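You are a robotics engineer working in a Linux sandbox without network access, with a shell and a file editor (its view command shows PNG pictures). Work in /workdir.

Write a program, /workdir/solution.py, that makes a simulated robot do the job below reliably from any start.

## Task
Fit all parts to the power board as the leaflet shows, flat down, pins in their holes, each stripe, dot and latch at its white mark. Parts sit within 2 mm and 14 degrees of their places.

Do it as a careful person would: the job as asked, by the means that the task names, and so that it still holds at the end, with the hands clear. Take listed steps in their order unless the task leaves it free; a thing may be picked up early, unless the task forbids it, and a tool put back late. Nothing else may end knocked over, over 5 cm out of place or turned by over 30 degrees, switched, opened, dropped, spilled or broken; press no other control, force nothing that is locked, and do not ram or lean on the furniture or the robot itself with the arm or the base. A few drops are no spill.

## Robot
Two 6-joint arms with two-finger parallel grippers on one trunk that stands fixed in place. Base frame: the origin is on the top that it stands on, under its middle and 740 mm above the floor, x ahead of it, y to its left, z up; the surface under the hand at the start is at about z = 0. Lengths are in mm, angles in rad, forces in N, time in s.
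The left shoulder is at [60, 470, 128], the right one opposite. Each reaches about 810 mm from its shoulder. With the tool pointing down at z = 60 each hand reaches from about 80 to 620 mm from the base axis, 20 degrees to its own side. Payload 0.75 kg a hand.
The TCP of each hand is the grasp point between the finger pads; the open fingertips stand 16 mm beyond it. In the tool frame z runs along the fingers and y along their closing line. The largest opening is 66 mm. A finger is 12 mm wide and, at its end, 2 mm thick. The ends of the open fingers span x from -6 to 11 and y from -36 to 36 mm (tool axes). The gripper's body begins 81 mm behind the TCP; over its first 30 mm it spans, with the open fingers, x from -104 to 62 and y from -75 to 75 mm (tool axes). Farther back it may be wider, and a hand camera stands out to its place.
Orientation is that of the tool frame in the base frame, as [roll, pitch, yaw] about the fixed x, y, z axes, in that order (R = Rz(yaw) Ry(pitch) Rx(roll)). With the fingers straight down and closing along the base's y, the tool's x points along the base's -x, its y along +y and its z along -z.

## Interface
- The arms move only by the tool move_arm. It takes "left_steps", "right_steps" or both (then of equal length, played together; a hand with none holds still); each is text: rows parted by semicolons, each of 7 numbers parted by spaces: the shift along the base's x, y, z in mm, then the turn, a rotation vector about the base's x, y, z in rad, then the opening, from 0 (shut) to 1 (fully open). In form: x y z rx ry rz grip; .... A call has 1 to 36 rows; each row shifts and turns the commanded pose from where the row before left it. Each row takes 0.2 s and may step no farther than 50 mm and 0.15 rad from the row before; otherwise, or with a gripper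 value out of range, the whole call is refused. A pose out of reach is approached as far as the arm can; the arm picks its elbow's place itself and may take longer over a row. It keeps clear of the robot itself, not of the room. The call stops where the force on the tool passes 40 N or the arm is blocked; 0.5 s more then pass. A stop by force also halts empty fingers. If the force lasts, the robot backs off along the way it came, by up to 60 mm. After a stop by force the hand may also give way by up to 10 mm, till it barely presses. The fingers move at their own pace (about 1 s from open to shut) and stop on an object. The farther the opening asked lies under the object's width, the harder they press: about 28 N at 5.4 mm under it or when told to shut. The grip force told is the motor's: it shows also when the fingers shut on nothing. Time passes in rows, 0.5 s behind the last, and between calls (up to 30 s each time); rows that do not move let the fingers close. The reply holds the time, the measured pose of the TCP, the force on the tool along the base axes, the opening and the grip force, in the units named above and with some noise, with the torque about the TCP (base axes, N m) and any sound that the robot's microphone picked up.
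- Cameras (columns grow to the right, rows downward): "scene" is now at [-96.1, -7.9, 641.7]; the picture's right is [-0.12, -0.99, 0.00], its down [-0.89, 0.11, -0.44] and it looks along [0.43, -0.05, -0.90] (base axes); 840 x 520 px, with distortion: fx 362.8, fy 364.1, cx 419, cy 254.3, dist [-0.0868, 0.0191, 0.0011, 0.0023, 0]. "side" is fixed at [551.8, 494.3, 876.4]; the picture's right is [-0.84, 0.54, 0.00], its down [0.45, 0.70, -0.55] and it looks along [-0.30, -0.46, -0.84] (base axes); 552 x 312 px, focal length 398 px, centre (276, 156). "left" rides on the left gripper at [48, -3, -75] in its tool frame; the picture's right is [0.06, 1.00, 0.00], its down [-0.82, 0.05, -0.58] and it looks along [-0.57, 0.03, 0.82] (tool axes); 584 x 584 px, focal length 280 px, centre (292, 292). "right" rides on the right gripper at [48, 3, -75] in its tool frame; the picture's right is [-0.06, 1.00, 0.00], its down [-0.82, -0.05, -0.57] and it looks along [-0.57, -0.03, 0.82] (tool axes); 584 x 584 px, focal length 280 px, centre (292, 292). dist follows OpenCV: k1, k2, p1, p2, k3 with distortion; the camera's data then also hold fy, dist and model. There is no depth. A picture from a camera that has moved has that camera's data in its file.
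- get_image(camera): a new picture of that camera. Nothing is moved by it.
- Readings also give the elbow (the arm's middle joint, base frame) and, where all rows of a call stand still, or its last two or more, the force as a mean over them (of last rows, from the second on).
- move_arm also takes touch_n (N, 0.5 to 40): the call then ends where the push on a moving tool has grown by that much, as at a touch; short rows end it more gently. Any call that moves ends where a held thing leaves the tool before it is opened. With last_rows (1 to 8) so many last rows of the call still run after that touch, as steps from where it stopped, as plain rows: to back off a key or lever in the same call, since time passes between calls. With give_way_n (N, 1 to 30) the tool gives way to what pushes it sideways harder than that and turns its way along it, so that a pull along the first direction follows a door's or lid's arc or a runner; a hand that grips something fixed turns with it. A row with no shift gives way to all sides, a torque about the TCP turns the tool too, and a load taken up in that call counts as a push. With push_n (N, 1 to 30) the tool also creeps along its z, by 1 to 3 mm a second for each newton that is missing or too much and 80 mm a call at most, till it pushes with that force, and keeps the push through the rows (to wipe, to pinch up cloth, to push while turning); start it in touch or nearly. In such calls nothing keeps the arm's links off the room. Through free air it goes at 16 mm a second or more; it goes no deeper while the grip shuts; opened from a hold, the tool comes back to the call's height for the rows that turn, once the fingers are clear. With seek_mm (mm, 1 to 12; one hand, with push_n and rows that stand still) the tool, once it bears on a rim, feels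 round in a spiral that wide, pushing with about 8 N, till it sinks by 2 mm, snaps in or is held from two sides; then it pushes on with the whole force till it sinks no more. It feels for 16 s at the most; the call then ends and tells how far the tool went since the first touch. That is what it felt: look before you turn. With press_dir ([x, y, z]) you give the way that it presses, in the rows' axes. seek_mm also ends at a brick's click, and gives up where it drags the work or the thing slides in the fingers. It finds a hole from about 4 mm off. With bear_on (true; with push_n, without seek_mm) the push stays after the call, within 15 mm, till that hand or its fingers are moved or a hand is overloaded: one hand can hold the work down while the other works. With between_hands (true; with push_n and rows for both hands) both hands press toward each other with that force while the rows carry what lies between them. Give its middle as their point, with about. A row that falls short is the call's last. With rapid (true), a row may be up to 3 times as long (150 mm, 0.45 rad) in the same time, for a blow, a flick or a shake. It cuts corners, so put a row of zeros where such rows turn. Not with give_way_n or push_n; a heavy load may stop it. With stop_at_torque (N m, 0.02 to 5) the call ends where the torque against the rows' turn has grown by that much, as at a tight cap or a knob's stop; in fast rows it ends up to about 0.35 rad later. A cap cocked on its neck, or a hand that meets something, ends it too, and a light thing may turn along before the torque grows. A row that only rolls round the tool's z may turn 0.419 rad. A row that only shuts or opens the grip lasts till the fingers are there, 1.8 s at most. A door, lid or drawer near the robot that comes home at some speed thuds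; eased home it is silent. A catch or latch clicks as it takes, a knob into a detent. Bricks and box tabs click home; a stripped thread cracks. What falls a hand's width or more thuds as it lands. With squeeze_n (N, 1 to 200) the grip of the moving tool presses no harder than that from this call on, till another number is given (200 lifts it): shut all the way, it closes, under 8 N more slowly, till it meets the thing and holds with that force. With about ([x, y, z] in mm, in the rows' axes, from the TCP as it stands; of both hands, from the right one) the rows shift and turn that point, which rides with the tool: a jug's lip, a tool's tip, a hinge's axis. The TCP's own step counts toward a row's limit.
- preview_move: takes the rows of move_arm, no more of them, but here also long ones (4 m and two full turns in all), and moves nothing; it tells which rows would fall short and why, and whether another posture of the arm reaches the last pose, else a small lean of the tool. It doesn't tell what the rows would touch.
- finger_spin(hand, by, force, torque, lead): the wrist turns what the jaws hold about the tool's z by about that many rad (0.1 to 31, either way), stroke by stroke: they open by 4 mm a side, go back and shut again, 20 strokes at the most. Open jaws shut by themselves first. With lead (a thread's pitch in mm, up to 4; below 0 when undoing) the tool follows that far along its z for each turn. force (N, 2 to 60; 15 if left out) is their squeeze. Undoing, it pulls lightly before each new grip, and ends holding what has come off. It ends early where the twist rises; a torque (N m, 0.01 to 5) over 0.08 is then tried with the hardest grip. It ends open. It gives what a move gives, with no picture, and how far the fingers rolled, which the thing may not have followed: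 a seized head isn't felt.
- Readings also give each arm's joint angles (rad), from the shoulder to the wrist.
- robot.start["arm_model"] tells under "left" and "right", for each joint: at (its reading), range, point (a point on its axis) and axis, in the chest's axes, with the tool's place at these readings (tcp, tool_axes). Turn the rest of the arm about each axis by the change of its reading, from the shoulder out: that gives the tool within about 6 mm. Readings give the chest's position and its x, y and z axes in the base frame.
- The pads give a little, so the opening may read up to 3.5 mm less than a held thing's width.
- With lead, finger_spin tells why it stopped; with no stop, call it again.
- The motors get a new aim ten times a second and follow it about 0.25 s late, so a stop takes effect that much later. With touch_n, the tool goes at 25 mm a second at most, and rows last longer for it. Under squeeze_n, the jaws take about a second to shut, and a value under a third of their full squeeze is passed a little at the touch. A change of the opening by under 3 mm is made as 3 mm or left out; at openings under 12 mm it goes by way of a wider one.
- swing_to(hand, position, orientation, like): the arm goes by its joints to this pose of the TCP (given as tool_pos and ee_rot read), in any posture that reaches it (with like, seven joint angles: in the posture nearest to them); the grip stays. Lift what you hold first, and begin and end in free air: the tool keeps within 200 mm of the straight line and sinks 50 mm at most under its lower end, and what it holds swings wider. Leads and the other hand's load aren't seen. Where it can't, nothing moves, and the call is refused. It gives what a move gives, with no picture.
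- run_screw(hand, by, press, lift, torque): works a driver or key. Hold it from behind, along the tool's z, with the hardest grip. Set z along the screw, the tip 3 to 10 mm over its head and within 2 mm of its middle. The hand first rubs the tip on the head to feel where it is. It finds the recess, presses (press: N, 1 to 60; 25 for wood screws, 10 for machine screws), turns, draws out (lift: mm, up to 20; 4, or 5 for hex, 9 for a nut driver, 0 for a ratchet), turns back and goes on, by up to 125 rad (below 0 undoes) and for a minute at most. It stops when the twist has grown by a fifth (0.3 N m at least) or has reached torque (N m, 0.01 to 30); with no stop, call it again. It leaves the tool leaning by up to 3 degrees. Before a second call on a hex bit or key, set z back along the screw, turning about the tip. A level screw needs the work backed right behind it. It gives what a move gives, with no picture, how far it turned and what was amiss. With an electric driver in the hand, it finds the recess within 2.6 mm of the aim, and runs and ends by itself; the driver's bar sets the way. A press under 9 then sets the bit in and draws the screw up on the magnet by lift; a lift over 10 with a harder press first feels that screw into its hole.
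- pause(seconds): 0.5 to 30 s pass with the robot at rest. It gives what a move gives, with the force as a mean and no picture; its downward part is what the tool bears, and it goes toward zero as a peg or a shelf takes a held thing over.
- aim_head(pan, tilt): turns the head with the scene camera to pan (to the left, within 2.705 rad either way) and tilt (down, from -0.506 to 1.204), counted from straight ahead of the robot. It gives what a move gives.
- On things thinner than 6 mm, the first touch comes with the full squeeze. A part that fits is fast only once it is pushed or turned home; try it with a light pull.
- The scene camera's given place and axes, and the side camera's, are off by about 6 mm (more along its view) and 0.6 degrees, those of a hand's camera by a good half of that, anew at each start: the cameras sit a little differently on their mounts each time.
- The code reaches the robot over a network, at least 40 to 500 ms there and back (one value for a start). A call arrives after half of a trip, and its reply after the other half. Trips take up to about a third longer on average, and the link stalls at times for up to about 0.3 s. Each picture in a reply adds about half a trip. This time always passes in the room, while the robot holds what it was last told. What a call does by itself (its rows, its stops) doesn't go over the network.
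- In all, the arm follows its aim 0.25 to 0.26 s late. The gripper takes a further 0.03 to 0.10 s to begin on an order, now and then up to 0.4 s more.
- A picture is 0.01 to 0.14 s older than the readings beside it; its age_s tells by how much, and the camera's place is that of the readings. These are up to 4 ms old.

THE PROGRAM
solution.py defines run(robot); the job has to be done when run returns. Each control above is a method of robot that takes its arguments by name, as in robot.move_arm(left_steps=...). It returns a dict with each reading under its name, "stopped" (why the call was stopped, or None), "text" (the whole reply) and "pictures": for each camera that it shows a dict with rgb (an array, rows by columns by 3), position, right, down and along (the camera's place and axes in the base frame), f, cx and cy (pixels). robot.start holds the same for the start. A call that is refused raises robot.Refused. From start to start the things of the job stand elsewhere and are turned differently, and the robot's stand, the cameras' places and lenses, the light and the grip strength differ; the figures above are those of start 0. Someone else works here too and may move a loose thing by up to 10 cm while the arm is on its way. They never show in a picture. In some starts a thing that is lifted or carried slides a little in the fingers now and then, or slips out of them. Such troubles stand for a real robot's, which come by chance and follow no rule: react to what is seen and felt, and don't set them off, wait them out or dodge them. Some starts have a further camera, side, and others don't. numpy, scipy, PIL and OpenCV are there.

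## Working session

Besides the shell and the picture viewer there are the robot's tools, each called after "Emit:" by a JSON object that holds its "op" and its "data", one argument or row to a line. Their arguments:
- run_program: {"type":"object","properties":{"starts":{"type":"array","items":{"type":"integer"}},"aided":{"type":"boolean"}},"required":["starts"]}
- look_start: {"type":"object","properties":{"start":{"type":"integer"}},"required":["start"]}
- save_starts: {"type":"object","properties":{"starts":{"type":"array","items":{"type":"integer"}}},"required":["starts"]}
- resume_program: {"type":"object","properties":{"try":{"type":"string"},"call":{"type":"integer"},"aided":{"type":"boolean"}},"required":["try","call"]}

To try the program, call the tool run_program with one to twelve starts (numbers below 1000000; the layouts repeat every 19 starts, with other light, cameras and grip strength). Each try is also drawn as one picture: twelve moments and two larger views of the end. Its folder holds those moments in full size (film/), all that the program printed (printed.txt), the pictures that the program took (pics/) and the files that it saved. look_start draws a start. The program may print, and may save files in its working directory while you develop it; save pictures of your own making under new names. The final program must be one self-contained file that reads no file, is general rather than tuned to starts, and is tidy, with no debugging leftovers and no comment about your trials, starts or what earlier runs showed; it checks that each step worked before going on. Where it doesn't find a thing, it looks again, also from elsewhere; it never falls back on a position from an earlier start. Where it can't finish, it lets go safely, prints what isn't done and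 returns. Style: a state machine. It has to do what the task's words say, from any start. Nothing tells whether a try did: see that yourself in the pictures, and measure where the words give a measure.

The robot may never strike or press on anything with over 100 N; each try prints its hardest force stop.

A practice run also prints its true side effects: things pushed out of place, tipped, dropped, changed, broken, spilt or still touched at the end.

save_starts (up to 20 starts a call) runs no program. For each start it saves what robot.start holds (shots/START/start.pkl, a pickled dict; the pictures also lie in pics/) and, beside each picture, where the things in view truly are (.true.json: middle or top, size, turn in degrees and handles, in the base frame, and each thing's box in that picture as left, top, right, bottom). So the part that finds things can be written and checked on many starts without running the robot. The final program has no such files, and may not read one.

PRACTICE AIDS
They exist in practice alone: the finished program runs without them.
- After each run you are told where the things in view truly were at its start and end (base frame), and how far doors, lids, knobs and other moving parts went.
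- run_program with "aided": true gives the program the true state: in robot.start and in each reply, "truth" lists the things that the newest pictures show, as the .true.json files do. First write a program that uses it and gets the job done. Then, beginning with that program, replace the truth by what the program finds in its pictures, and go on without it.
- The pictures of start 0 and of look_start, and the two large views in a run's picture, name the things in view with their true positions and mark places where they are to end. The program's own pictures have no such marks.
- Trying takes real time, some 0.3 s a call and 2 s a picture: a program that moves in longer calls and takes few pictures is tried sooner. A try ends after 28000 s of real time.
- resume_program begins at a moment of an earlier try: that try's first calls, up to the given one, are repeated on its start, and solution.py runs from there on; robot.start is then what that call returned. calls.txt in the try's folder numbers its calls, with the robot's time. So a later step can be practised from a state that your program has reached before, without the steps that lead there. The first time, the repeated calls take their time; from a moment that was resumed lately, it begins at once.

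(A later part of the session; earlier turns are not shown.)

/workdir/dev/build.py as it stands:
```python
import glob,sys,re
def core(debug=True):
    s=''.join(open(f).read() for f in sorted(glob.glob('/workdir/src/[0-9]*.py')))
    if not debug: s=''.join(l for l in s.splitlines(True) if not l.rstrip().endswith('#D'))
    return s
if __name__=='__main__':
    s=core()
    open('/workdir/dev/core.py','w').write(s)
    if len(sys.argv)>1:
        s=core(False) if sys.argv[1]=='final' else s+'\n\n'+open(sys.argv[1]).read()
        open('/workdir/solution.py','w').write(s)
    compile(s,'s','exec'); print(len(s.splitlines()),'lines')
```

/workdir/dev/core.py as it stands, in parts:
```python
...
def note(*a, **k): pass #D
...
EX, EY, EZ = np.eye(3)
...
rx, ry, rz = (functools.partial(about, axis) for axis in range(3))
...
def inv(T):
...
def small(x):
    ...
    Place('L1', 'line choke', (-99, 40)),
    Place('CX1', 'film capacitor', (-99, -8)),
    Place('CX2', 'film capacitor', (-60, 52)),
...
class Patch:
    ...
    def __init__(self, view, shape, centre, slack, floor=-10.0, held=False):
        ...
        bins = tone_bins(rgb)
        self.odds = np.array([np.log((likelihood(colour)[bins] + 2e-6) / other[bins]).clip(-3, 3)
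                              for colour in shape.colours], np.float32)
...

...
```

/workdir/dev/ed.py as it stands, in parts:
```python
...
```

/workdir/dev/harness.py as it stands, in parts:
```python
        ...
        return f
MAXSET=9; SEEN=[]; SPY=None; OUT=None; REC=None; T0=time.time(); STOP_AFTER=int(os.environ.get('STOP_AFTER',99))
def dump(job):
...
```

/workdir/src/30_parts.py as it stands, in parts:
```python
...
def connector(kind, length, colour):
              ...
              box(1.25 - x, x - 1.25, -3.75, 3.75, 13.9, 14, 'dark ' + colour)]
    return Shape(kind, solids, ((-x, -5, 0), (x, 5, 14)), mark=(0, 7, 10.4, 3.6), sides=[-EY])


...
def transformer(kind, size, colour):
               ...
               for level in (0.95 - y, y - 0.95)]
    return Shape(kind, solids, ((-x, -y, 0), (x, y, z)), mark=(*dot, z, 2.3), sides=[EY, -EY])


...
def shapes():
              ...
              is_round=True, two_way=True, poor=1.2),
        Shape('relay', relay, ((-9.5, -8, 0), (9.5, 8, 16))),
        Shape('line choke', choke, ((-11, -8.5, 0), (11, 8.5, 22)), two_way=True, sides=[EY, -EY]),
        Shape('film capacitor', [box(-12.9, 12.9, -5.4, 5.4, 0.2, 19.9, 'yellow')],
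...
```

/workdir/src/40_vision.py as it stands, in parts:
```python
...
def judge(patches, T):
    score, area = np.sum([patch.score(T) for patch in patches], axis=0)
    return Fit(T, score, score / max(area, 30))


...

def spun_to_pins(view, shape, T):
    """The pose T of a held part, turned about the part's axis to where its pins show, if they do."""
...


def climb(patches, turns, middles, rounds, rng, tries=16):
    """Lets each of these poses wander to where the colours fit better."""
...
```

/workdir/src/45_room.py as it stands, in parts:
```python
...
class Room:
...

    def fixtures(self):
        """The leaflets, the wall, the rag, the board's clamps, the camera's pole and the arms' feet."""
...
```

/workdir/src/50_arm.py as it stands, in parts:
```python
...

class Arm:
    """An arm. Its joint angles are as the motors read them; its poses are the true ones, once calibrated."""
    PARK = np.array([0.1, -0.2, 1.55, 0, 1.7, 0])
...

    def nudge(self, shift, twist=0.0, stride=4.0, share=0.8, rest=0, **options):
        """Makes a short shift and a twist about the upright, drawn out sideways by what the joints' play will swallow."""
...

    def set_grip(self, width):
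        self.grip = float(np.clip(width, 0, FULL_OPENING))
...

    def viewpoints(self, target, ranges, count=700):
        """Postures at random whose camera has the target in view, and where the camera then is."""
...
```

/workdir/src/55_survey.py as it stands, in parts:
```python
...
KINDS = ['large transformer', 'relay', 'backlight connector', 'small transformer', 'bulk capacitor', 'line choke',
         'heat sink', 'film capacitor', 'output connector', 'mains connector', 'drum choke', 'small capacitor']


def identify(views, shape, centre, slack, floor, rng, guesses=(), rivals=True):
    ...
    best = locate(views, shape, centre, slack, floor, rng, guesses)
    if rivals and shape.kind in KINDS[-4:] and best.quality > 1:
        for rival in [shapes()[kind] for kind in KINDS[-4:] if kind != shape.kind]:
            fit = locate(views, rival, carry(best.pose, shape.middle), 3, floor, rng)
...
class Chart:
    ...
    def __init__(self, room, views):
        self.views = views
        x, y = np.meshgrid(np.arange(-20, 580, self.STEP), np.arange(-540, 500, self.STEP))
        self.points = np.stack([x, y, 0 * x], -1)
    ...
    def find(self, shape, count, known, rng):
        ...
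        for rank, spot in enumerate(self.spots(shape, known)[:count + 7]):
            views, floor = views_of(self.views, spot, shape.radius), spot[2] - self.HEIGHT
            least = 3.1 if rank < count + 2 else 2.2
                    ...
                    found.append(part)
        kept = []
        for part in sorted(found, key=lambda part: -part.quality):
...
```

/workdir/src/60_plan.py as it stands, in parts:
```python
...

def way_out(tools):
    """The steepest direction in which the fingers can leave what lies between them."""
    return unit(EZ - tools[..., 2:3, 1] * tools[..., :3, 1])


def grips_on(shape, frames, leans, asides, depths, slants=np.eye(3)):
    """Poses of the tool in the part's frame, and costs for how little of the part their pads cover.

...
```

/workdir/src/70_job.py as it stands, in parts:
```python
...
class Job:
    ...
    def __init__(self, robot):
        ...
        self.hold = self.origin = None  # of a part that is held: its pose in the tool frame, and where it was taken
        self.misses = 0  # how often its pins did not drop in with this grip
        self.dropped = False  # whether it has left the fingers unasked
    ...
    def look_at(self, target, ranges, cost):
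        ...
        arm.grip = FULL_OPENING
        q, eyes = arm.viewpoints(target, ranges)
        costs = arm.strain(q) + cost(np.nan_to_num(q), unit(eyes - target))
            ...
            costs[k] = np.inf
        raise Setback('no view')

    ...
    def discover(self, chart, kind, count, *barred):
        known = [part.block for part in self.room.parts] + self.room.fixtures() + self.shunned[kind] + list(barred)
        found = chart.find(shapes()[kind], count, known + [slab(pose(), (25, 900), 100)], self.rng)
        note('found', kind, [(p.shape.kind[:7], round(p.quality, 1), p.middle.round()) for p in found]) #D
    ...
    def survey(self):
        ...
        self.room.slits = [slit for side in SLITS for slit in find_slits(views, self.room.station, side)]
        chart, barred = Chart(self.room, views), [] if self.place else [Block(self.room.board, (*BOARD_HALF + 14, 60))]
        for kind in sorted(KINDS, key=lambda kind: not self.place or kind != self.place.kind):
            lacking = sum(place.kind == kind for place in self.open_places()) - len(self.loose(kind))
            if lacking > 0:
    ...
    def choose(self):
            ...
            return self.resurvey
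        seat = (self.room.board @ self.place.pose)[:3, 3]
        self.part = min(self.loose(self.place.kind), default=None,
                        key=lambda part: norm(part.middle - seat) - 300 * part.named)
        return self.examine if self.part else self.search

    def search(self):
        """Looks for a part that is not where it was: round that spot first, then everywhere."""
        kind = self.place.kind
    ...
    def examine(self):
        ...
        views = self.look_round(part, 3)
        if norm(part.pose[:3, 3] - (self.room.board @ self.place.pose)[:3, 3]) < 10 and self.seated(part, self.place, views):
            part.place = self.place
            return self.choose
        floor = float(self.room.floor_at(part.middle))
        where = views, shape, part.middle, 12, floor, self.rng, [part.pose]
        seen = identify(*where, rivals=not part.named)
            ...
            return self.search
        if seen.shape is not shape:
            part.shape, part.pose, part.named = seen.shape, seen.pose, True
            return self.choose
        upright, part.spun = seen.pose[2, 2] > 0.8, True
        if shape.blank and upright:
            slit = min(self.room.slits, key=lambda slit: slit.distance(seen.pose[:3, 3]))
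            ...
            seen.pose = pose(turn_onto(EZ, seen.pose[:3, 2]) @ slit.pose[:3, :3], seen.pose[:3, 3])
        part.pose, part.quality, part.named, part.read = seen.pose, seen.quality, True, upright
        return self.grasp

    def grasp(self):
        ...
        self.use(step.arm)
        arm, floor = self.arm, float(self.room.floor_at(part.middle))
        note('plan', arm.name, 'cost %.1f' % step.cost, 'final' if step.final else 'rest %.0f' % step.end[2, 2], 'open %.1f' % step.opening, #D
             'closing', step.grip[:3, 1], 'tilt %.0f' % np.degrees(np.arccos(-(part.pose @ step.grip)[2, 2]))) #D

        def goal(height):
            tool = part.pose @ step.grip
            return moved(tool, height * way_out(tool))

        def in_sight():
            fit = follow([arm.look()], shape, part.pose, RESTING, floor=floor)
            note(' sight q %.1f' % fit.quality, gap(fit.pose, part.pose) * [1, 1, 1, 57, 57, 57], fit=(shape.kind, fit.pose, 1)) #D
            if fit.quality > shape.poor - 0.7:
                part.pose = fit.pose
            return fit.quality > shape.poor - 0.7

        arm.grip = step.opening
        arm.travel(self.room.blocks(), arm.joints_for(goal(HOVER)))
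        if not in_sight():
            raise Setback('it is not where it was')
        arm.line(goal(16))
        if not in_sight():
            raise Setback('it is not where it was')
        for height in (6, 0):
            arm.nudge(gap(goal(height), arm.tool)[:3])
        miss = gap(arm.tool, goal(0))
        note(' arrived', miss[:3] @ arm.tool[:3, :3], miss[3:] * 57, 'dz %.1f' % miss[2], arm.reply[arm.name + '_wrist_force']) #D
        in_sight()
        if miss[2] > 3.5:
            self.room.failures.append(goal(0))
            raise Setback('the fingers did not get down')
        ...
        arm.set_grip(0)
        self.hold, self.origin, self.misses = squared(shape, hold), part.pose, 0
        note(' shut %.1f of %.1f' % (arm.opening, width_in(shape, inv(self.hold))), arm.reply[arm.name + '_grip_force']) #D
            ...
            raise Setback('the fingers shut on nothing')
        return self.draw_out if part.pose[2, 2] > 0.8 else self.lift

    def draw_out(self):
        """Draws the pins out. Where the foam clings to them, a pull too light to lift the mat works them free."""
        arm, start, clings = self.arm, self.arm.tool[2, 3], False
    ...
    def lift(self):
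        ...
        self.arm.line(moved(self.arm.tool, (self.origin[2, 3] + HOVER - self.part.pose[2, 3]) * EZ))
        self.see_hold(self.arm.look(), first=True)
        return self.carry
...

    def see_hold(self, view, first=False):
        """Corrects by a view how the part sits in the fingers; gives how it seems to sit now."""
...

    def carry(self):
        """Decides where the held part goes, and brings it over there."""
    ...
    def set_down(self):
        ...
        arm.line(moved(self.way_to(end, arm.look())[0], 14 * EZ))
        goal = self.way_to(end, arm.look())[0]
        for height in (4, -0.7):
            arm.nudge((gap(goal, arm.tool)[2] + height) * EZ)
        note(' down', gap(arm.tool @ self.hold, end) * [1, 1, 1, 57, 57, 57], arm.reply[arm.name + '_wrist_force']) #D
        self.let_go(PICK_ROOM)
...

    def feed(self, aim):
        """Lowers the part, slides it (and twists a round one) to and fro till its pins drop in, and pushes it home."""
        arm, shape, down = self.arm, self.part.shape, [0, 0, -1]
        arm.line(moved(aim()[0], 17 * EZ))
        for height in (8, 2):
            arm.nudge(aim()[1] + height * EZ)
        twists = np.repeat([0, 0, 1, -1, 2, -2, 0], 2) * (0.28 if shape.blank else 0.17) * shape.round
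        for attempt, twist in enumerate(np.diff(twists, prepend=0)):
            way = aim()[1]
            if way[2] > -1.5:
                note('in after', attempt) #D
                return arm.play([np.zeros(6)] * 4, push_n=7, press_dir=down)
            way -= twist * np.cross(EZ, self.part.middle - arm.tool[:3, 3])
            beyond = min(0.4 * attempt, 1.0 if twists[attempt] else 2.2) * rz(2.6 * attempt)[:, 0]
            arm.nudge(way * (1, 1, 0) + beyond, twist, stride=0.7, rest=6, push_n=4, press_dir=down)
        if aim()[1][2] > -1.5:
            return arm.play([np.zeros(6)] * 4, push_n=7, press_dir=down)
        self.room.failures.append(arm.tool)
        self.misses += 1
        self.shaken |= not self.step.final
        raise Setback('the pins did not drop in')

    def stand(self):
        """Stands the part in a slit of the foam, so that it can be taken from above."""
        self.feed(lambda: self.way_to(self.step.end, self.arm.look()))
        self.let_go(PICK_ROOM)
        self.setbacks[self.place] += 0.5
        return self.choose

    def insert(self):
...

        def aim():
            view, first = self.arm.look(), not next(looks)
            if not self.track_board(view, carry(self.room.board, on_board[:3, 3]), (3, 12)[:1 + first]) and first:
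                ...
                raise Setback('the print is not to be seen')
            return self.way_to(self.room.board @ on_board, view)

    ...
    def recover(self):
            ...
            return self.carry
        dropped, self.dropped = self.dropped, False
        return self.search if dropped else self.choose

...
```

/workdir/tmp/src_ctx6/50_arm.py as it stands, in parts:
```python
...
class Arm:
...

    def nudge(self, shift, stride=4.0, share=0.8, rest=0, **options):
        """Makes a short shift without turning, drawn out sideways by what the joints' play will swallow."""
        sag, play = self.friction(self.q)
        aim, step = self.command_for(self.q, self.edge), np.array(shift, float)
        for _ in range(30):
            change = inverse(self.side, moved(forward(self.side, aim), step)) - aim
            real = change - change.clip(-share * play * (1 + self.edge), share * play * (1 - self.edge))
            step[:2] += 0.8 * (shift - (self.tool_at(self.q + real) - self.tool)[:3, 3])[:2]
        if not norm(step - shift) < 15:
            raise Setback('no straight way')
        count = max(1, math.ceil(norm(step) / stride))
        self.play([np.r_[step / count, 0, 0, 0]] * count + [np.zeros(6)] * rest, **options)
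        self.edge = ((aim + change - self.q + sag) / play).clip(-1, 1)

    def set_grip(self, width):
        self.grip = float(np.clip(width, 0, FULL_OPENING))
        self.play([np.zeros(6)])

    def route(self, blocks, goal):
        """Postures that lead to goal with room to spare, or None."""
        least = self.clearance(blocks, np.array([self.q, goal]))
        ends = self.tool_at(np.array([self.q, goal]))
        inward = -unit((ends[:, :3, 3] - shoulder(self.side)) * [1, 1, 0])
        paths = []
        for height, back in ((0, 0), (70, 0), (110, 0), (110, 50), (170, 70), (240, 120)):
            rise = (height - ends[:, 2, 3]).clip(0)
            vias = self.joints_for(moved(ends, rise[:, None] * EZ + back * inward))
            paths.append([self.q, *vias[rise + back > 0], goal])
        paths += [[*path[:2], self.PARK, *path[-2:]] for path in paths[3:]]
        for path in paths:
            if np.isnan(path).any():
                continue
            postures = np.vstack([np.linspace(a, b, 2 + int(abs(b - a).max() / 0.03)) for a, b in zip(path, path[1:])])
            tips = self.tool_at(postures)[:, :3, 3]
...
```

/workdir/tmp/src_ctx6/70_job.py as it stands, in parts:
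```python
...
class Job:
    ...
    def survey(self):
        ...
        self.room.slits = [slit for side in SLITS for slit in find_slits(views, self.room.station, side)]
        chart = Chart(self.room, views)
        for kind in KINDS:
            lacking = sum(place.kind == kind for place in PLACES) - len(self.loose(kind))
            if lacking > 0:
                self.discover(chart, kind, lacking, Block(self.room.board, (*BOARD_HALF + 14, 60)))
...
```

View /workdir/tmp/a.png

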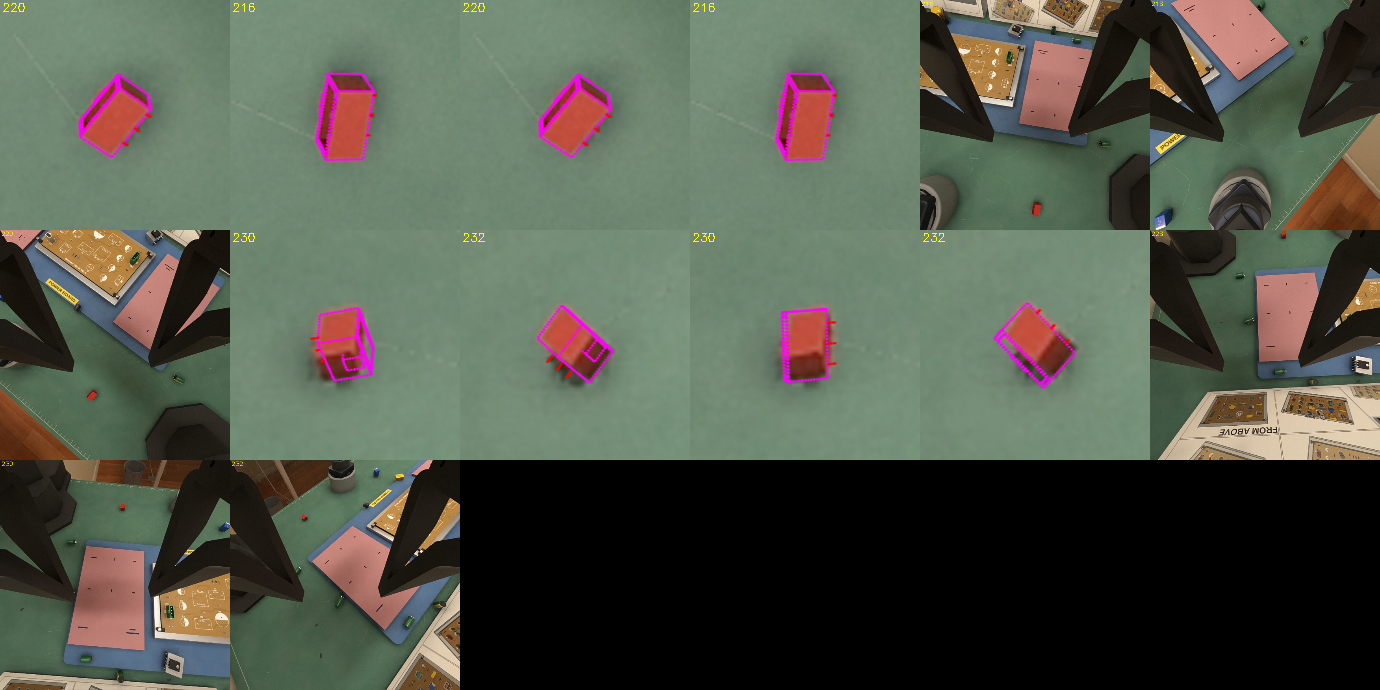

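```bash
cd /workdir/dev; export PYTHONPATH=.:$PYTHONPATH; sed -n 1,53p ../src/35_colours.py | cut -c1-160; cat > ../tmp/q3.py <<'E'
from rv import *
import core
run='022_start24'; R,V=loadrun(run); sh=shapes()['film capacitor']
T=[r[3][1] for r in R if r[0]=='fit' and r[1]==649][0]
src=open('/workdir/dev/core.py').read()
import inspect,textwrap
code=inspect.getsource(core.Patch)
for cap in (1,3e-3,1e-3,3e-4):
    ns=core.__dict__; exec(code.replace('/ other[bins])','/ np.minimum(other[bins],%g))'%cap),ns)
    out=[]
    for n in (645,647,649,651,654,656,658,795,807,809,811):
        if n in V: out.append('%.1f'%follow([V[n]],sh,T,RESTING,floor=8).quality)
    T2=moved(T,(0,38,0)); print(cap,out,'| bare label',['%.1f'%follow([V[n]],sh,T2,RESTING,floor=8).quality for n in (645,647,649,656,658)])
    for g in ((645,647,649),(654,656,658),(807,809,811)):
        f=locate([V[n] for n in g],sh,carry(T,sh.middle),12,8,np.random.default_rng(0)); print('   ',g,'%.1f'%f.quality,carry(f.pose,sh.middle),'%.0f'%np.degrees(turned_by(sh,f.pose,T)))
E
python3 ../tmp/q3.py
```

```text
# ---------------------------------------------------------------- colours

BOARD_BROWN = np.array([165.0, 122.0, 68.0])
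# A surface's usual RGB in a picture balanced on the board's brown.
PALETTE = {
    'cream': (192, 173, 144), 'dark cream': (70, 62, 50), 'green': (42, 100, 47), 'dark green': (8, 30, 7),
    'red': (150, 42, 29), 'dark red': (50, 6, 2), 'black': (30, 26, 23), 'ferrite': (42, 37, 33),
    'blue': (31, 63, 118), 'white': (206, 190, 170), 'yellow': (182, 139, 15), 'amber': (165, 119, 17),
    'copper': (80, 26, 4), 'teal': (41, 99, 88), 'leaf': (30, 64, 34), 'gold': (135, 108, 46),
    'brown': (60, 35, 24), 'grey': (150, 135, 120), 'metal': (150, 138, 126), 'aluminium': (140, 128, 119),
    'table': (71, 94, 72), 'mat': (74, 93, 117), 'foam': (170, 113, 108), 'paper': (190, 174, 150),
    'board': (165, 122, 68), 'cloth': (180, 92, 40),
}
MIRRORS = ('metal', 'aluminium')
TONE_BINS, TONE_STEP, TONE_LOW = (20, 56, 56), np.array([0.16, 0.06, 0.06]), np.array([2.7, -1.5, -2.0])


def tones(rgb):
    """Logarithms of the brightness, of red over green and of blue over green."""
    logs = np.log(np.asarray(rgb, np.float32) + 12)
    return np.stack([logs.mean(-1), logs[..., 0] - logs[..., 1], logs[..., 2] - logs[..., 1]], -1)


def tone_bins(rgb):
    cells = np.clip(((tones(rgb) - TONE_LOW) / TONE_STEP).astype(int), 0, np.array(TONE_BINS) - 1)
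    return np.ravel_multi_index(np.moveaxis(cells, -1, 0), TONE_BINS)


def tone_shares(rgb, blur=(0.7, 0.6, 0.6)):
    counts = np.bincount(tone_bins(rgb).ravel(), minlength=np.prod(TONE_BINS)).astype(np.float32)
    return gaussian_filter(counts.reshape(TONE_BINS), blur).ravel() / max(1, counts.sum())


@functools.cache
def likelihood(colour):
    """How often a surface shows each tone, under shade, gloss, noise and an unsure balance."""
    rng, count = np.random.default_rng(0), 60000
    dark, tint = (0.55, 0.065) if colour in MIRRORS else (0.33, 0.04)
    light = np.exp(rng.normal(0, 0.2, (count, 1)) + dark * (0.7 - rng.exponential(1, (count, 1))))
    light[:count // 4] *= 2 if colour in MIRRORS else 1
    shade = light * np.exp(rng.normal(0, tint, (count, 3))) * PALETTE[colour]
    gloss = light * rng.lognormal(2.9, 0.95, (count, 1)) * [1.08, 1, 0.9]
    shown = (shade ** 2.2 + gloss ** 2.2) ** (1 / 2.2) + rng.normal(0, 2, (count, 3))
    return tone_shares(np.clip(shown, 0, 255 * np.exp(rng.normal(0, 0.1, (count, 1)))))


@functools.cache
def backdrop():
    """How often each tone shows on anything else."""
    return sum(share * likelihood(colour) for colour, share in
               dict(table=0.27, mat=0.27, foam=0.27, paper=0.1, black=0.09).items())
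1 ['2.6', '2.2', '2.3', '-0.6', '1.9', '0.0', '2.1', '-0.6', '-1.5', '2.0', '1.8'] | bare label ['-0.3', '-1.6', '-1.4', '-2.8', '-1.0']
    (645, 647, 649) 2.4 [231.16 -42.77  13.65] 0
    (654, 656, 658) 1.8 [226.94 -42.32   7.59] 149
    (807, 809, 811) 0.8 [231.97 -43.5   10.05] 67
0.003 ['2.6', '2.2', '2.3', '-0.6', '1.9', '0.0', '2.1', '-0.6', '-1.5', '2.0', '1.8'] | bare label ['-0.3', '-1.6', '-1.4', '-2.8', '-1.0']
    (645, 647, 649) 2.4 [231.16 -42.77  13.65] 0
    (654, 656, 658) 1.8 [226.94 -42.32   7.59] 149
    (807, 809, 811) 0.8 [231.97 -43.5   10.05] 67
0.001 ['2.6', '2.3', '2.3', '-0.6', '1.9', '0.1', '2.1', '-0.5', '-1.0', '2.0', '1.9'] | bare label ['-0.3', '-1.6', '-1.4', '-2.7', '-1.0']
    (645, 647, 649) 2.4 [231.16 -42.76  13.64] 0
    (654, 656, 658) 1.6 [226.57 -42.16   9.15] 145
    (807, 809, 811) 1.0 [231.02 -42.72  13.53] 1
0.0003 ['2.8', '2.5', '2.6', '0.0', '2.3', '0.6', '2.2', '-0.0', '-0.0', '2.3', '2.6'] | bare label ['-0.3', '-1.5', '-1.3', '-2.5', '-1.0']
    (645, 647, 649) 2.6 [231.16 -42.77  13.65] 0
    (654, 656, 658) 1.7 [230.04 -42.42  11.8 ] 19
    (807, 809, 811) 1.6 [231.02 -42.72  13.53] 1
```

```bash
cd /workdir/dev; export PYTHONPATH=.:$PYTHONPATH; cat > ../tmp/q3.py <<'E'
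from rv import *
run='022_start24'; R,V=loadrun(run); sh=shapes()['film capacitor']
T=[r[3][1] for r in R if r[0]=='fit' and r[1]==649][0]; top=carry(T,sh.middle)+(3,3,5.5); ims=[]
for n in (645,647,649,651,654,656,658,795,807,809,811):
    v=V[n]; x,y=v.project(top).round().astype(int); c=np.median(v.rgb[y-3:y+4,x-3:x+4].reshape(-1,3),0)*v.gain
    x,y=v.project(np.array([231.,-85,8])).round().astype(int); d=np.median(v.rgb[y-3:y+4,x-3:x+4].reshape(-1,3),0)*v.gain
    print(n,c.round(),'%.1e %.1e'%(likelihood('yellow')[tone_bins(c)],likelihood('yellow').max()),'label',d.round(),unit(v.pose[:3,3]-top).round(2).tolist())
    ims.append(overlay(v,sh,T,230,sh.radius+12,text=str(n),lines=0))
mont(ims,'/workdir/tmp/a.png',6,False)
E
python3 ../tmp/q3.py
```

```text
645 [173. 132.  25.] 3.4e-03 7.5e-03 label [168. 129.  34.] [0.43, -0.13, 0.89]
647 [186. 147.  54.] 1.3e-03 7.5e-03 label [164. 127.  31.] [-0.18, -0.66, 0.73]
649 [187. 147.  50.] 1.3e-03 7.5e-03 label [197. 180.  72.] [-0.27, 0.4, 0.88]
651 [195. 183.  97.] 1.5e-04 7.5e-03 label [28. 25. 21.] [0.2, -0.08, 0.98]
654 [147. 112.  32.] 1.3e-03 7.5e-03 label [177. 146.  44.] [-0.27, 0.22, 0.94]
656 [188. 171.  85.] 1.3e-04 7.5e-03 label [188. 167.  68.] [-0.16, -0.65, 0.74]
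658 [190. 153.  41.] 1.9e-03 7.5e-03 label [188. 154.  50.] [0.63, -0.16, 0.76]
795 [184. 172.  89.] 1.2e-04 7.5e-03 label [23. 20. 17.] [0.21, -0.07, 0.97]
807 [197. 183. 111.] 2.0e-04 7.5e-03 label [189. 163.  57.] [0.11, 0.02, 0.99]
809 [164. 128.  43.] 1.3e-03 7.5e-03 label [153. 118.  28.] [-0.2, -0.63, 0.75]
811 [174. 137.  40.] 1.7e-03 7.5e-03 label [184. 164.  62.] [-0.33, 0.31, 0.89]
```

View /workdir/tmp/a.png

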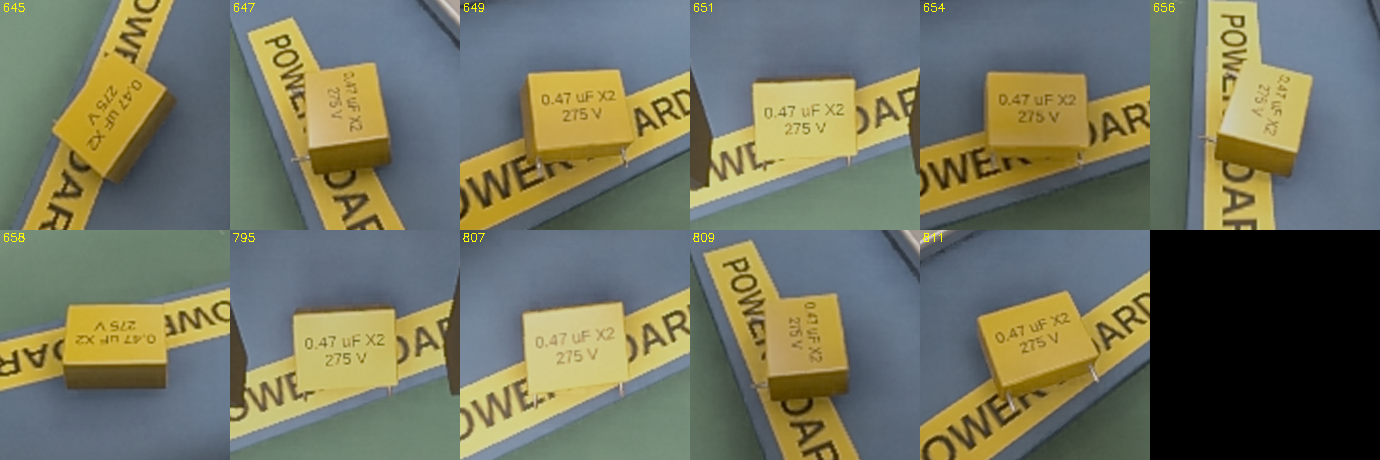

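```bash
cd /workdir/dev; export PYTHONPATH=.:$PYTHONPATH; cp -r ../src ../tmp/src_022; sed -n 76,95p ../src/30_parts.py; grep -n "PIN_LENGTH =" ../src/*.py; cat > ../tmp/ed1.py <<'E'
from ed import Ed
with Ed('src/30_parts.py') as e:
    e.rep("mark=(0, 7, 10.4, 3.6), sides=[-EY])","mark=(0, 7, 10.4, 3.6), sides=[-EY], poor=2.5)")
    e.rep("mark=(*dot, z, 2.3), sides=[EY, -EY])","mark=(*dot, z, 2.3), sides=[EY, -EY], poor=2.2)")
    e.rep("((-9.5, -8, 0), (9.5, 8, 16))),","((-9.5, -8, 0), (9.5, 8, 16)), poor=2.0),")
    e.rep("(11, 8.5, 22)), two_way=True, sides=[EY, -EY]),","(11, 8.5, 22)), two_way=True, sides=[EY, -EY], poor=2.4),")
with Ed('src/40_vision.py') as e:
    e.rep("""    score, area = np.sum([patch.score(T) for patch in patches], axis=0)
""","""    shape, floor = patches[0].shape, patches[0].floor
    score, area = np.sum([patch.score(T) for patch in patches], axis=0)
    score -= 0.3 * area * max(0, floor + shape.size.min() / 2 - 3 - carry(T, shape.middle)[2])
""")
    e.between("def spun_to_pins(","def climb(",'''class Glimpse:
    """How a held part looked in one view of the hand's camera."""

    def __init__(self, view, corners):
        mask = np.zeros(view.rgb.shape[:2], np.uint8)
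        cv2.fillConvexPoly(mask, cv2.convexHull(view.project(corners).round().astype(np.int32)), 1)
        self.mask = (cv2.dilate(mask, np.ones((7, 1), np.uint8)) > 0) & ~finger_mask(view, 2)
        self.edges = self.level_edges(view)[self.mask]

    @staticmethod
    def level_edges(view):
        image = cv2.GaussianBlur(np.sqrt(view.rgb.astype(np.float32) + 10), (0, 0), 0.8)
        return lengths(cv2.Sobel(image, -1, 0, 1, ksize=1)).clip(0, 1)

    def matches(self, view):
        """Whether a later view shows the part unmoved in the fingers."""
        if len(self.edges) < 50:
            return False
        edges = self.level_edges(view)
        likeness = [np.corrcoef(self.edges, np.roll(edges, rows, 0)[self.mask])[0, 1] for rows in range(-12, 13)]
        return max(likeness) > 0.35 and abs(np.argmax(likeness) - 12) < 2


''')
with Ed('src/45_room.py') as e:
    e.rep("""    def fixtures(self):""","""    def floor_round(self, point):
        \"\"\"The lowest floor that a part near this point may rest on.\"\"\"
        return float(self.floor_at(point + 8 * rz(np.arange(8) * np.pi / 4)[:, :, 0]).min())

    def fixtures(self):""")
with Ed('src/50_arm.py') as e:
    e.between("    def nudge(","    def set_grip(",'''    def nudge(self, shift, stride=4.0, share=0.8, rest=0, **options):
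        """Makes a short shift, drawn out sideways by what the joints' play will swallow."""
        sag, play = self.friction(self.q)
        aim, step, height = self.command_for(self.q, self.edge), np.array(shift, float), self.tool[2, 3]

        def end(step):
            return inverse(self.side, moved(forward(self.side, aim), step))

        for _ in range(30):
            change = end(step) - aim
            real = change - change.clip(-share * play * (1 + self.edge), share * play * (1 - self.edge))
            step[:2] += 0.8 * (shift - (self.tool_at(self.q + real) - self.tool)[:3, 3])[:2]
        if not norm(step - shift) < 20:
            raise Setback('no straight way')
        count = max(1, math.ceil(norm(step) / stride))
        self.play([np.r_[step, 0, 0, 0] / count] * count + [np.zeros(6)] * rest, **options)
        if 'push_n' in options:
            step[2] = self.tool[2, 3] - height
        self.edge = ((end(step) - self.q + sag) / play).clip(-1, 1)

    def lower(self, goal):
        """Goes down to this pose in short steps, till it is there or bears on something."""
        self.nudge(gap(moved(goal, 6 * way_out(goal)), self.tool)[:3])
        for _ in range(3):
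            self.nudge(gap(goal, self.tool)[:3])
            if self.tool[2, 3] < goal[2, 3] + 1.2 or self.force[2] > 8:
                break

    def press(self, force, shift=(0, 0, 0)):
        """Presses downward with this force, and meanwhile slides slowly by this much."""
        self.nudge(np.multiply(shift, (1, 1, 0)), stride=0.6, rest=4, push_n=force, press_dir=[0, 0, -1])

''')
    e.rep('''class Arm:
''','''def way_out(tools):
    """The steepest direction in which the fingers can leave what lies between them."""
    return unit(EZ - tools[..., 2:3, 1] * tools[..., :3, 1])


class Arm:
''')
    e.rep("def viewpoints(self, target, ranges, count=700):","def viewpoints(self, target, ranges, count):")
with Ed('src/60_plan.py') as e:
    e.between("def way_out(","def grips_on(","")
with Ed('src/55_survey.py') as e:
    e.rep("        self.views = views\n","        self.room, self.views = room, views\n")
    e.rep("np.arange(-20, 580, self.STEP)","np.arange(-44, 580, self.STEP)")
    e.between("            views, floor = views_of(self.views, spot","        kept = []",'''            views, centre = views_of(self.views, spot, shape.radius), spot + (np.median(shape.size) / 2 - self.HEIGHT) * EZ
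            least = 3.1 if rank < count + 2 else 2.2
            if views and sum(part.shape is shape and part.quality > least for part in found) < count:
                part = identify(views, shape, centre, 8, self.room.floor_round(spot), rng)
                if (part.quality > max(part.shape.poor - 0.7, 1 if part.shape is shape else 2)
                        and views_of(views, part.middle, shape.radius / 2) and clearance(known, part.middle[None]) > 2):
                    found.append(part)
''')
with Ed('src/70_job.py') as e:
    e.rep("""        self.misses = 0  # how""","""        self.glimpse = None  # how it looked when its pose in the fingers was last fixed
        self.misses = 0  # how""")
    e.between("        q, eyes = arm.viewpoints(target, ranges)","        raise Setback('no view')","""        for count, stretch in ((700, 1.0), (4000, 1.2), (8000, 1.6)):
            q, eyes = arm.viewpoints(target, (ranges[0], stretch * ranges[1]), count)
            costs = arm.strain(q) + cost(np.nan_to_num(q), unit(eyes - target))
            for _ in range(5):
                k, _ = cheapest(costs, lambda some: np.where(arm.clearance(wary, q[some]) < AMPLE, np.inf, 0))
                if k is None:
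                    break
                path = arm.route(blocks, q[k])
                if path is not None:
                    arm.move(path)
                    return arm.look()
                costs[k] = np.inf
""")
    e.rep("known + [slab(pose(), (25, 900), 100)], self.rng)","known, self.rng)")
    e.between("        chart, barred = Chart(self.room, views)","            lacking =","""        chart = Chart(self.room, views)
        barred = [] if self.place else [Block(self.room.board, (*BOARD_HALF + 14, 60)), slab(pose(), (25, 900), 100)]
        for kind in KINDS:
""")
    e.between("        floor = float(self.room.floor_at(part.middle))\n        where","        if seen.shape is not shape:","""        floor = self.room.floor_round(part.middle)
        seen = identify(views, shape, part.middle, 12, floor, self.rng, [part.pose], rivals=not part.named)
        note('examined', seen.shape.kind, 'q %.1f tilt %.0f' % (seen.quality, np.degrees(np.arccos(seen.pose[2, 2]))), #D
             seen.middle, 'moved', seen.middle - part.middle, '%.0f' % np.degrees(turned_by(shape, seen.pose, part.pose)), fit=(seen.shape.kind, seen.pose, 3)) #D
        agrees = norm(seen.middle - part.middle) < 2 and turned_by(shape, seen.pose, part.pose, spin=False) < 0.1
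        if seen.quality < max(0.7, seen.shape.poor - agrees):
            self.shunned[shape.kind].append(Block(pose(p=part.middle), (8, 8, 40)))
            self.setbacks[self.place] += 1
            return self.search
""")
    e.between("        arm, floor = self.arm, float(self.room.floor_at(part.middle))","        note('plan'","""        arm, floor = self.arm, self.room.floor_round(part.middle)
        planned = moved(part.pose @ step.grip, -part.middle)
""")
    e.between("        def goal(height):","        miss = gap(arm.tool, goal(0))","""        def goal(height):
            return moved(planned, part.middle + height * way_out(planned))

        def sight():
            fit = follow([arm.look()], shape, part.pose, RESTING, floor=floor)
            note(' sight q %.1f' % fit.quality, gap(fit.pose, part.pose) * [1, 1, 1, 57, 57, 57], fit=(shape.kind, fit.pose, 1)) #D
            if fit.quality > shape.poor - 0.7:
                part.pose = fit.pose
            return fit.quality

        def make_sure():
            if sight() < max(-1.5, shape.poor - 1 - 0.7 * self.setbacks[self.place]):
                self.room.failures.append(goal(0))
                raise Setback('it is not where it was')

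        arm.grip = step.opening
        arm.travel(self.room.blocks(), arm.joints_for(goal(HOVER)))
        make_sure()
        arm.line(goal(16))
        make_sure()
        arm.lower(goal(0))
""")
    e.rep("        in_sight()\n        if miss[2]","        sight()\n        if miss[2]")
    e.rep("self.hold, self.origin, self.misses = squared(shape, hold), part.pose, 0","self.hold, self.origin, self.glimpse, self.misses = squared(shape, hold), part.pose, None, 0")
    e.rep("return self.draw_out if part.pose[2, 2] > 0.8 else self.lift","return self.draw_out")
    e.rep('"""Draws the pins out. Where the foam clings to them, a pull too light to lift the mat works them free."""','"""Raises the part a little. Where the foam clings to it, a pull too light to lift the mat works it free."""')
    e.rep("self.see_hold(self.arm.look(), first=True)","self.see_hold(self.arm.look())")
    e.between("    def see_hold(","    def carry(self)",'''    def see_hold(self, view):
        """Corrects by a view how the part sits in the fingers; gives how it seems to sit now."""
        if not self.holding():
            raise Setback('it slipped out')
        shape, tool, guess = self.part.shape, self.arm.tool, self.part.pose
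        fit = follow([view], shape, guess, GRIPPED, tool[:3, :3], held=True)
        note(' hold q %.1f' % fit.quality, np.kron(np.eye(2), tool[:3, :3].T) @ gap(fit.pose @ pose(p=shape.middle), guess @ pose(p=shape.middle)) * [1, 1, 1, 57, 57, 57], 'open %.1f' % self.arm.opening, fit=(shape.kind, fit.pose, 1)) #D
        if self.glimpse and self.glimpse.matches(view):
            return inv(tool) @ fit.pose
        guesses = [tool @ small((x, 0, z, 0, angle, 0)) @ self.hold for x, z, angle in SLIPS]
        other = max((follow([view], shape, T, SLIPPED, tool[:3, :3], held=True) for T in guesses),
                    key=lambda fit: fit.score)
        note('  slip? q %.1f' % other.quality, np.kron(np.eye(2), tool[:3, :3].T) @ gap(other.pose @ pose(p=shape.middle), guess @ pose(p=shape.middle)) * [1, 1, 1, 57, 57, 57], 'TAKEN' * int(other.quality > max(fit.quality + 0.5, min(shape.poor - 0.4, 1.3)))) #D
        if other.quality > max(fit.quality + 0.5, min(shape.poor - 0.4, 1.3)):
            fit = other
        self.hold, self.glimpse = inv(tool) @ fit.pose, Glimpse(view, carry(fit.pose, shape.hull))
        self.holding()
        return self.hold

''')
    e.between("        goal = self.way_to(end, arm.look())[0]\n","        note(' down'","""        drop = gap(self.way_to(end, arm.look())[0], arm.tool)[2] - 0.7
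        arm.lower(moved(arm.tool, drop * EZ))
""")
    e.between("    def feed(","    def stand(",'''    def feed(self, aim):
        """Sets the part's pins on their holes, slides them over these till they drop in, and pushes it home.

        Each further trial slides from another side, and twists a round part as well."""
        arm, shape, top = self.arm, self.part.shape, 3.0
        twists = np.multiply([0, 0, 1, -1, 0, 2, -2, 0], 0.28 if shape.blank else 0.17) if shape.round else np.zeros(5)
        for trial, twist in enumerate(twists):
            aside = 2.5 * bool(trial) * self.step.end[:3, :3] @ rz((trial - 1) * np.pi / 3) @ EY
            arm.line(moved(aim(twist)[0], 17 * EZ + 2 * aside))
            for height, share in ((8, 1.5), (2, 1)):
                arm.nudge(aim(twist)[1] + height * EZ + share * aside)
            arm.press(2)
            way, lag = aim(twist)[1], np.zeros(3)
            top = max(top, -way[2])
            if -way[2] > min(top - 2.3, 3):
                shift, start = way + 2.2 * unit(way * (1, 1, 0)), arm.tool
                arm.press(1.5, shift)
                way, lag = aim(twist)[1], shift - gap(arm.tool, start)[:3]
            if -way[2] < min(top - 2.3, 3):
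                note('in after', trial, 'top %.1f' % top, lag) #D
                return arm.play([np.r_[-0.15 * lag[:2], 0, 0, 0, 0]] * 4, push_n=7, press_dir=[0, 0, -1])
            arm.feel()
            arm.line(moved(arm.tool, 10 * EZ))
        self.room.failures.append(moved(arm.tool, -14 * EZ))
        self.misses += 1
        self.shaken |= not self.step.final
        raise Setback('the pins did not drop in')

''')
    e.rep("self.feed(lambda: self.way_to(self.step.end, self.arm.look()))","self.feed(lambda twist: self.way_to(self.step.end @ pose(rz(twist)), self.arm.look()))")
    e.rep("        def aim():\n            view, first","        def aim(twist):\n            view, first")
    e.rep("return self.way_to(self.room.board @ on_board, view)","return self.way_to(self.room.board @ on_board @ pose(rz(twist)), view)")
E
python3 ../tmp/ed1.py && python3 build.py; grep -h " draw " ../runs/022_*/out.txt | awk '{gsub(/[\[\]]/,""); print $3,$6}' | sort -k2 -n | awk '{printf "%s/%s ",$1,$2}' | cut -c1-1500
```

```text
class Shape:
    """A kind of part, with its pins down from z = 0, as samples of its faces, edges and pins."""
    DIRECTIONS = spread_directions(150)

    def __init__(self, kind, solids, half, is_round=False, two_way=False, mark=(0, 0, 0, 0),
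                 sides=(EX, -EX, EY, -EY), poor=1.7):
        self.kind, self.round, self.two_way, self.mark = kind, is_round, two_way, mark
        self.sides, self.poor = sides, poor  # that it lies well on; the quality under which a fit is doubted
        self.low, self.high = np.array(half[0], float), np.array(half[1], float)
        self.middle, self.size = (self.low + self.high) / 2, self.high - self.low
        self.radius = norm(self.size) / 2 + 1
        self.blank = is_round and two_way  # nothing but its pins tells its turn about its axis
        self.stands = np.ptp(PINS[kind], axis=0).min() >= 10  # on its own pins
        self.blocker = Blocker(solids)
        self.pins = np.array([(x, y, z) for x, y in PINS[kind] for z in (-1.0, -1.8, -2.6, -3.2)])
        tips = [(x, y, -PIN_LENGTH) for x, y in PINS[kind]]
        self.hull = np.vstack([ring for solid in solids for ring in (solid.low, solid.high)] + [tips])
        self.hull = self.hull[ConvexHull(self.hull).vertices]
        self.bulk = Blocker(solids + [box(x - 0.6, x + 0.6, y - 0.6, y + 0.6, -PIN_LENGTH, 0, 'metal')
../src/30_parts.py:5:PIN_LENGTH = 4.0
2440 lines
2.4/-18.8 2.7/-18.4 4.1/-18. 2.9/-17.6 1.4/-17.5 2.4/-17.2 4.5/-16.6 4.1/-15.5 4.7/-15.1 4.1/-15. 4.0/-14.9 2.8/-14.7 4.4/-14.3 4.0/-14.1 4.7/-14.1 2.3/-13.9 3.0/-13.9 1.8/-13.7 2.1/-13.7 2.3/-13.6 5.0/-13.5 1.3/-13.4 2.2/-13.4 4.2/-13.3 1.3/-13. 2.9/-12.9 3.5/-12.8 4.4/-12.8 1.1/-12.6 2.2/-12.6 3.1/-12.5 2.0/-12.4 2.8/-12.4 3.0/-12.4 2.5/-12.3 2.9/-12.3 1.2/-12.2 1.4/-12.2 1.8/-12.2 2.7/-12.2 2.2/-12.1 2.5/-12.1 3.0/-12. 4.2/-12. 3.6/-11.9 1.7/-11.8 1.9/-11.8 3.5/-11.8 2.5/-11.7 4.4/-11.7 4.7/-11.7 2.3/-11.5 3.8/-11.5 3.0/-11.4 1.8/-11.1 2.1/-11.1 2.2/-11.1 2.2/-11. 3.1/-11. 3.4/-11. 3.6/-11. 3.0/-10.9 2.7/-10.7 3.4/-10.7 2.7/-10.5 4.4/-10.2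 2.7/-10. 5.1/-10. 5.8/-9.8 3.0/-9.7 3.8/-9.3 2.5/-8.9 2.3/-8.5 4.8/-8.4 3.6/-8. 7.3/-7.3 7.3/-6.7 7.5/-6.7 7.2/-6.6 5.9/-6.5 7.8/-6.4 8.3/-6.4 5.6/-6.3 6.4/-6.3 7.5/-6.3 6.8/-6.2 6.5/-6.1 7.2/-6.1 8.3/-6.1 5.8/-6. 7.4/-6. 8.2/-6. 8.6/-6. 10.0/-5.9 6.7/-5.9 7.0/-5.9 7.7/-5.9 8.3/-5.9 9.9/-5.9 6.0/-5.8 8.5/-5.8 7.5/-5.7 7.8/-5.7 8.3/-5.7 9.6/-5.7 2.0/-5.6 5.0/-5.6 9.8/-5.6 8.1/-5.5 6.6/-5.4 7.3/-5.4 7.7/-5.4 7.9/-5.4 8.7/-5.4 6.3/-5.3 7.9/-5.3 8.1/-5.3 9.2/-5.3 9.0/-5.2 7.0/-5.1 7.9/-5.1 6.0/-5. 8.2/-5. 8.6/-5. 10.5/-4.9 5.8/-4.9 7.6/-4.9 7.9/-4.9 8.0/-4.9 9.2/-4.9 10.4/-4.8 8.1/-4.8 7.0/-4.7 7.1/-4.7 8.8/-4.7 9.8/-4.7 -0.1/-4.1 10.6/-3.8 8.4/-3.8 7.6/-3.4 11.8/-3.3 8.2/-3.1 8.3/-2.9 8.6/-2.6 10.8/-2.4 10.9/-2.3 12.6/-2.2 7.5/-2. 
```

```bash
cd /workdir/dev; export PYTHONPATH=.:$PYTHONPATH; python3 - <<'E'
from ed import Ed
with Ed('src/70_job.py') as e:
    e.rep("""        self.hold, self.glimpse = inv(tool) @ fit.pose, Glimpse(view, carry(fit.pose, shape.hull))
        self.holding()
        return self.hold
""","""        if not self.glimpse or lengths(carry(fit.pose, shape.hull) - carry(guess, shape.hull)).mean() > 1.2:
            self.hold = inv(tool) @ fit.pose
            self.holding()
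        self.glimpse = Glimpse(view, carry(fit.pose, shape.hull))
        return inv(tool) @ fit.pose
""")
E
python3 build.py; cat > ../tmp/q4.py <<'E'
from rv import *
run='022_start37'; R,V=loadrun(run); job=job_at(run,R,202); part=job.part; T0=part.pose.copy(); m0=part.middle.copy()
for p in ((30,-200),(15,-213),(-7,-200),(-25,-200),(0,-120),(20,-100),(0,-280),(-20,-300),(40,-330)):
    out=[]
    for yaw in np.arange(6)*np.pi/6:
        part.pose=pose(p=(*p,m0[2]))@pose(rz(yaw))@pose(p=-m0)@T0
        s=plan(job.room,job.arms,part,job.place,job.rng); out.append('%.0f'%s.cost)
    print(p,out,flush=True)
E
time python3 ../tmp/q4.py
```

```text
2442 lines
(30, -200) ['5', '11', '16', '16', '13', '12']
(15, -213) ['5', '17', '16', '17', '14', '12']
(-7, -200) ['7', 'inf', '17', '16', '15', '13']
(-25, -200) ['inf', '19', '17', '24', '17', '13']
(0, -120) ['10', '17', '15', '20', '14', '13']
(20, -100) ['8', '16', '17', '16', '13', '13']
(0, -280) ['5', '26', '23', '17', 'inf', '16']
(-20, -300) ['6', 'inf', 'inf', '18', 'inf', 'inf']
(40, -330) ['9', '6', 'inf', 'inf', '17', '20']
real	0m19.521s
user	0m19.609s
sys	0m0.084s
```

```bash
cd /workdir/dev; export PYTHONPATH=.:$PYTHONPATH; cat ../tmp/s7.py | head -40
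```

```text
from data import *
from collections import Counter
SH=shapes(); N=Counter(p.kind for p in PLACES); rng=np.random.default_rng(0)
for s in sorted(RUNS)[int(sys.argv[1])::2]:
    room,V,arms=loadroom(s); T=truth(s,room.board); t=time.process_time(); ch=Chart(room,V); line=''
    for kind in KINDS:
        n=N[kind]-sum(p.shape.kind==kind for p in room.parts)
        if n>0: room.parts+=ch.find(SH[kind],n,[p.block for p in room.parts]+room.fixtures()+[Block(room.board,(*(BOARD_HALF+14),60)),slab(pose(),(25,900),99)],rng)
    for n,p,tilt in T:
        if not any(q.shape.kind==n and norm((q.middle-p)[:2])<12 for q in room.parts): line+=f' MISSED {n} {p} {tilt};'
    for q in room.parts:
        if q.shape.kind not in('bulk capacitor','heat sink') and not any(q.shape.kind==n and norm((q.middle-p)[:2])<12 for n,p,_ in T) or q.quality<2.0: line+=' %s %.1f %s;'%(q.shape.kind[:7],q.quality,q.middle.round())
    print(s,'%.0fs'%(time.process_time()-t),len(room.parts),line,flush=True)
    pickle.dump([(q.shape.kind,q.pose,q.quality) for q in room.parts],open(f'/workdir/tmp/parts{s}.pkl','wb'))
```

```bash
cd /workdir/dev; export PYTHONPATH=.:$PYTHONPATH; (python3 ../tmp/s7.py 0 > /tmp/s7a 2>&1 &  python3 ../tmp/s7.py 1 > /tmp/s7b 2>&1; wait); cat /tmp/s7a /tmp/s7b
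```

```text
1 44s 17  MISSED small capacitor [ 474.01 -367.04    8.  ] 97; heat si 1.9 [ 514. -277.   14.]; output  2.4 [ 472. -370.    1.];
3 47s 17 
5 55s 17  film ca 1.5 [230. -42.  13.]; drum ch 1.5 [ 238. -183.   14.];
7 50s 17  small c 1.9 [ 394. -322.    6.];
11 45s 17 
13 52s 17  heat si 1.3 [471.  -1.  15.];
15 51s 17 
17 43s 17 
2 46s 18  MISSED small capacitor [ 351.12 -224.11   22.  ] 0; heat si 1.5 [479.  56.  14.]; film ca 1.8 [237.  16.  14.]; small c 2.8 [-40. -62.   8.]; mains c 2.7 [ 351. -224.   25.];
4 50s 17 
6 60s 17 
8 40s 17 
12 42s 17 
14 43s 17  film ca 1.8 [240. -57.  14.];
16 55s 17  film ca 1.8 [242. -95.  13.];
18 58s 17  heat si 1.5 [435. -91.  14.];
```

```bash
cd /workdir/dev; export PYTHONPATH=.:$PYTHONPATH; python3 - <<'E'
from ed import Ed
with Ed('src/55_survey.py') as e:
    e.rep("np.arange(-44, 580, self.STEP)","np.arange(-32, 580, self.STEP)")
    e.rep("""'heat sink', 'film capacitor', 'output connector', 'mains connector', 'drum choke', 'small capacitor']
""","""'heat sink', 'film capacitor', 'output connector', 'mains connector', 'drum choke', 'small capacitor']
ALIKE = KINDS[-4:]
""")
    e.rep("shape.kind in KINDS[-4:] and","shape.kind in ALIKE and")
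    e.rep("for kind in KINDS[-4:] if","for kind in ALIKE if")
with Ed('src/70_job.py') as e:
    e.rep("slab(pose(), (25, 900), 100)]","slab(pose(), (50, 900), 100, (-25, 0))]")
    e.between("        seat = (self.room.board @ self.place.pose)[:3, 3]\n","        return self.examine if","""        kind, seat = self.place.kind, (self.room.board @ self.place.pose)[:3, 3]
        doubtful = [part for part in self.room.parts if not part.named and {kind, part.shape.kind} <= set(ALIKE)]
        self.part = min(self.loose(kind) or doubtful, default=None,
                        key=lambda part: norm(part.middle - seat) - 300 * part.named)
""")
    e.rep("""            self.shunned[shape.kind].append(Block(pose(p=part.middle), (8, 8, 40)))
            self.setbacks[self.place] += 1
            return self.search
""","""            self.setbacks[self.place] += 1
            return self.shun
""")
    e.between("        if seen.shape is not shape:","        upright, part.spun","")
    e.rep("        if shape.blank and upright:","        if seen.shape.blank and upright:")
    e.rep("""        part.pose, part.quality, part.named, part.read = seen.pose, seen.quality, True, upright
        return self.grasp
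""","""        part.shape, part.pose, part.quality, part.named, part.read = seen.shape, seen.pose, seen.quality, True, upright
        return self.grasp if part.shape.kind == self.place.kind else self.choose
""")
    e.rep("""    def search(self):
""","""    def shun(self):
        \"\"\"Keeps in mind that the part is not to be had at this spot.\"\"\"
        self.shunned[self.part.shape.kind].append(Block(pose(p=self.part.middle), (8, 8, 40)))
        return self.search

    def search(self):
""")
    e.rep("""        dropped, self.dropped = self.dropped, False
""","""        if self.part in self.room.parts and not self.part.named:
            return self.shun
        dropped, self.dropped = self.dropped, False
""")
    e.rep("""            part.place = self.place
            return self.choose
        floor""","""            part.place, part.named = self.place, True
            return self.choose
        floor""")
    e.rep("< 10 and self.seated(part, self.place, views):","< 10 and self.seated(part, self.place, views):")
E
grep -n "quality" ../src/70_job.py | grep -v "#D" | cut -c1-150; sed -i 's/MAXSET=9/MAXSET=8/' harness.py; ./go.sh 99 6000
```

```text
244:                           if part.named or part.quality > 1.6 + 0.4 * self.setbacks[self.place]]
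261:        if seen.quality < max(0.7, seen.shape.poor - agrees):
269:        part.shape, part.pose, part.quality, part.named, part.read = seen.shape, seen.pose, seen.quality, True, upright
290:            if fit.quality > shape.poor - 0.7:
292:            return fit.quality
370:        if other.quality > max(fit.quality + 0.5, min(shape.poor - 0.4, 1.3)):
491:        fit = tight if tight.quality > best.quality - 0.25 and not reversed_ else best
494:        if fit.quality < shape.poor - 0.7:
2502 lines
```

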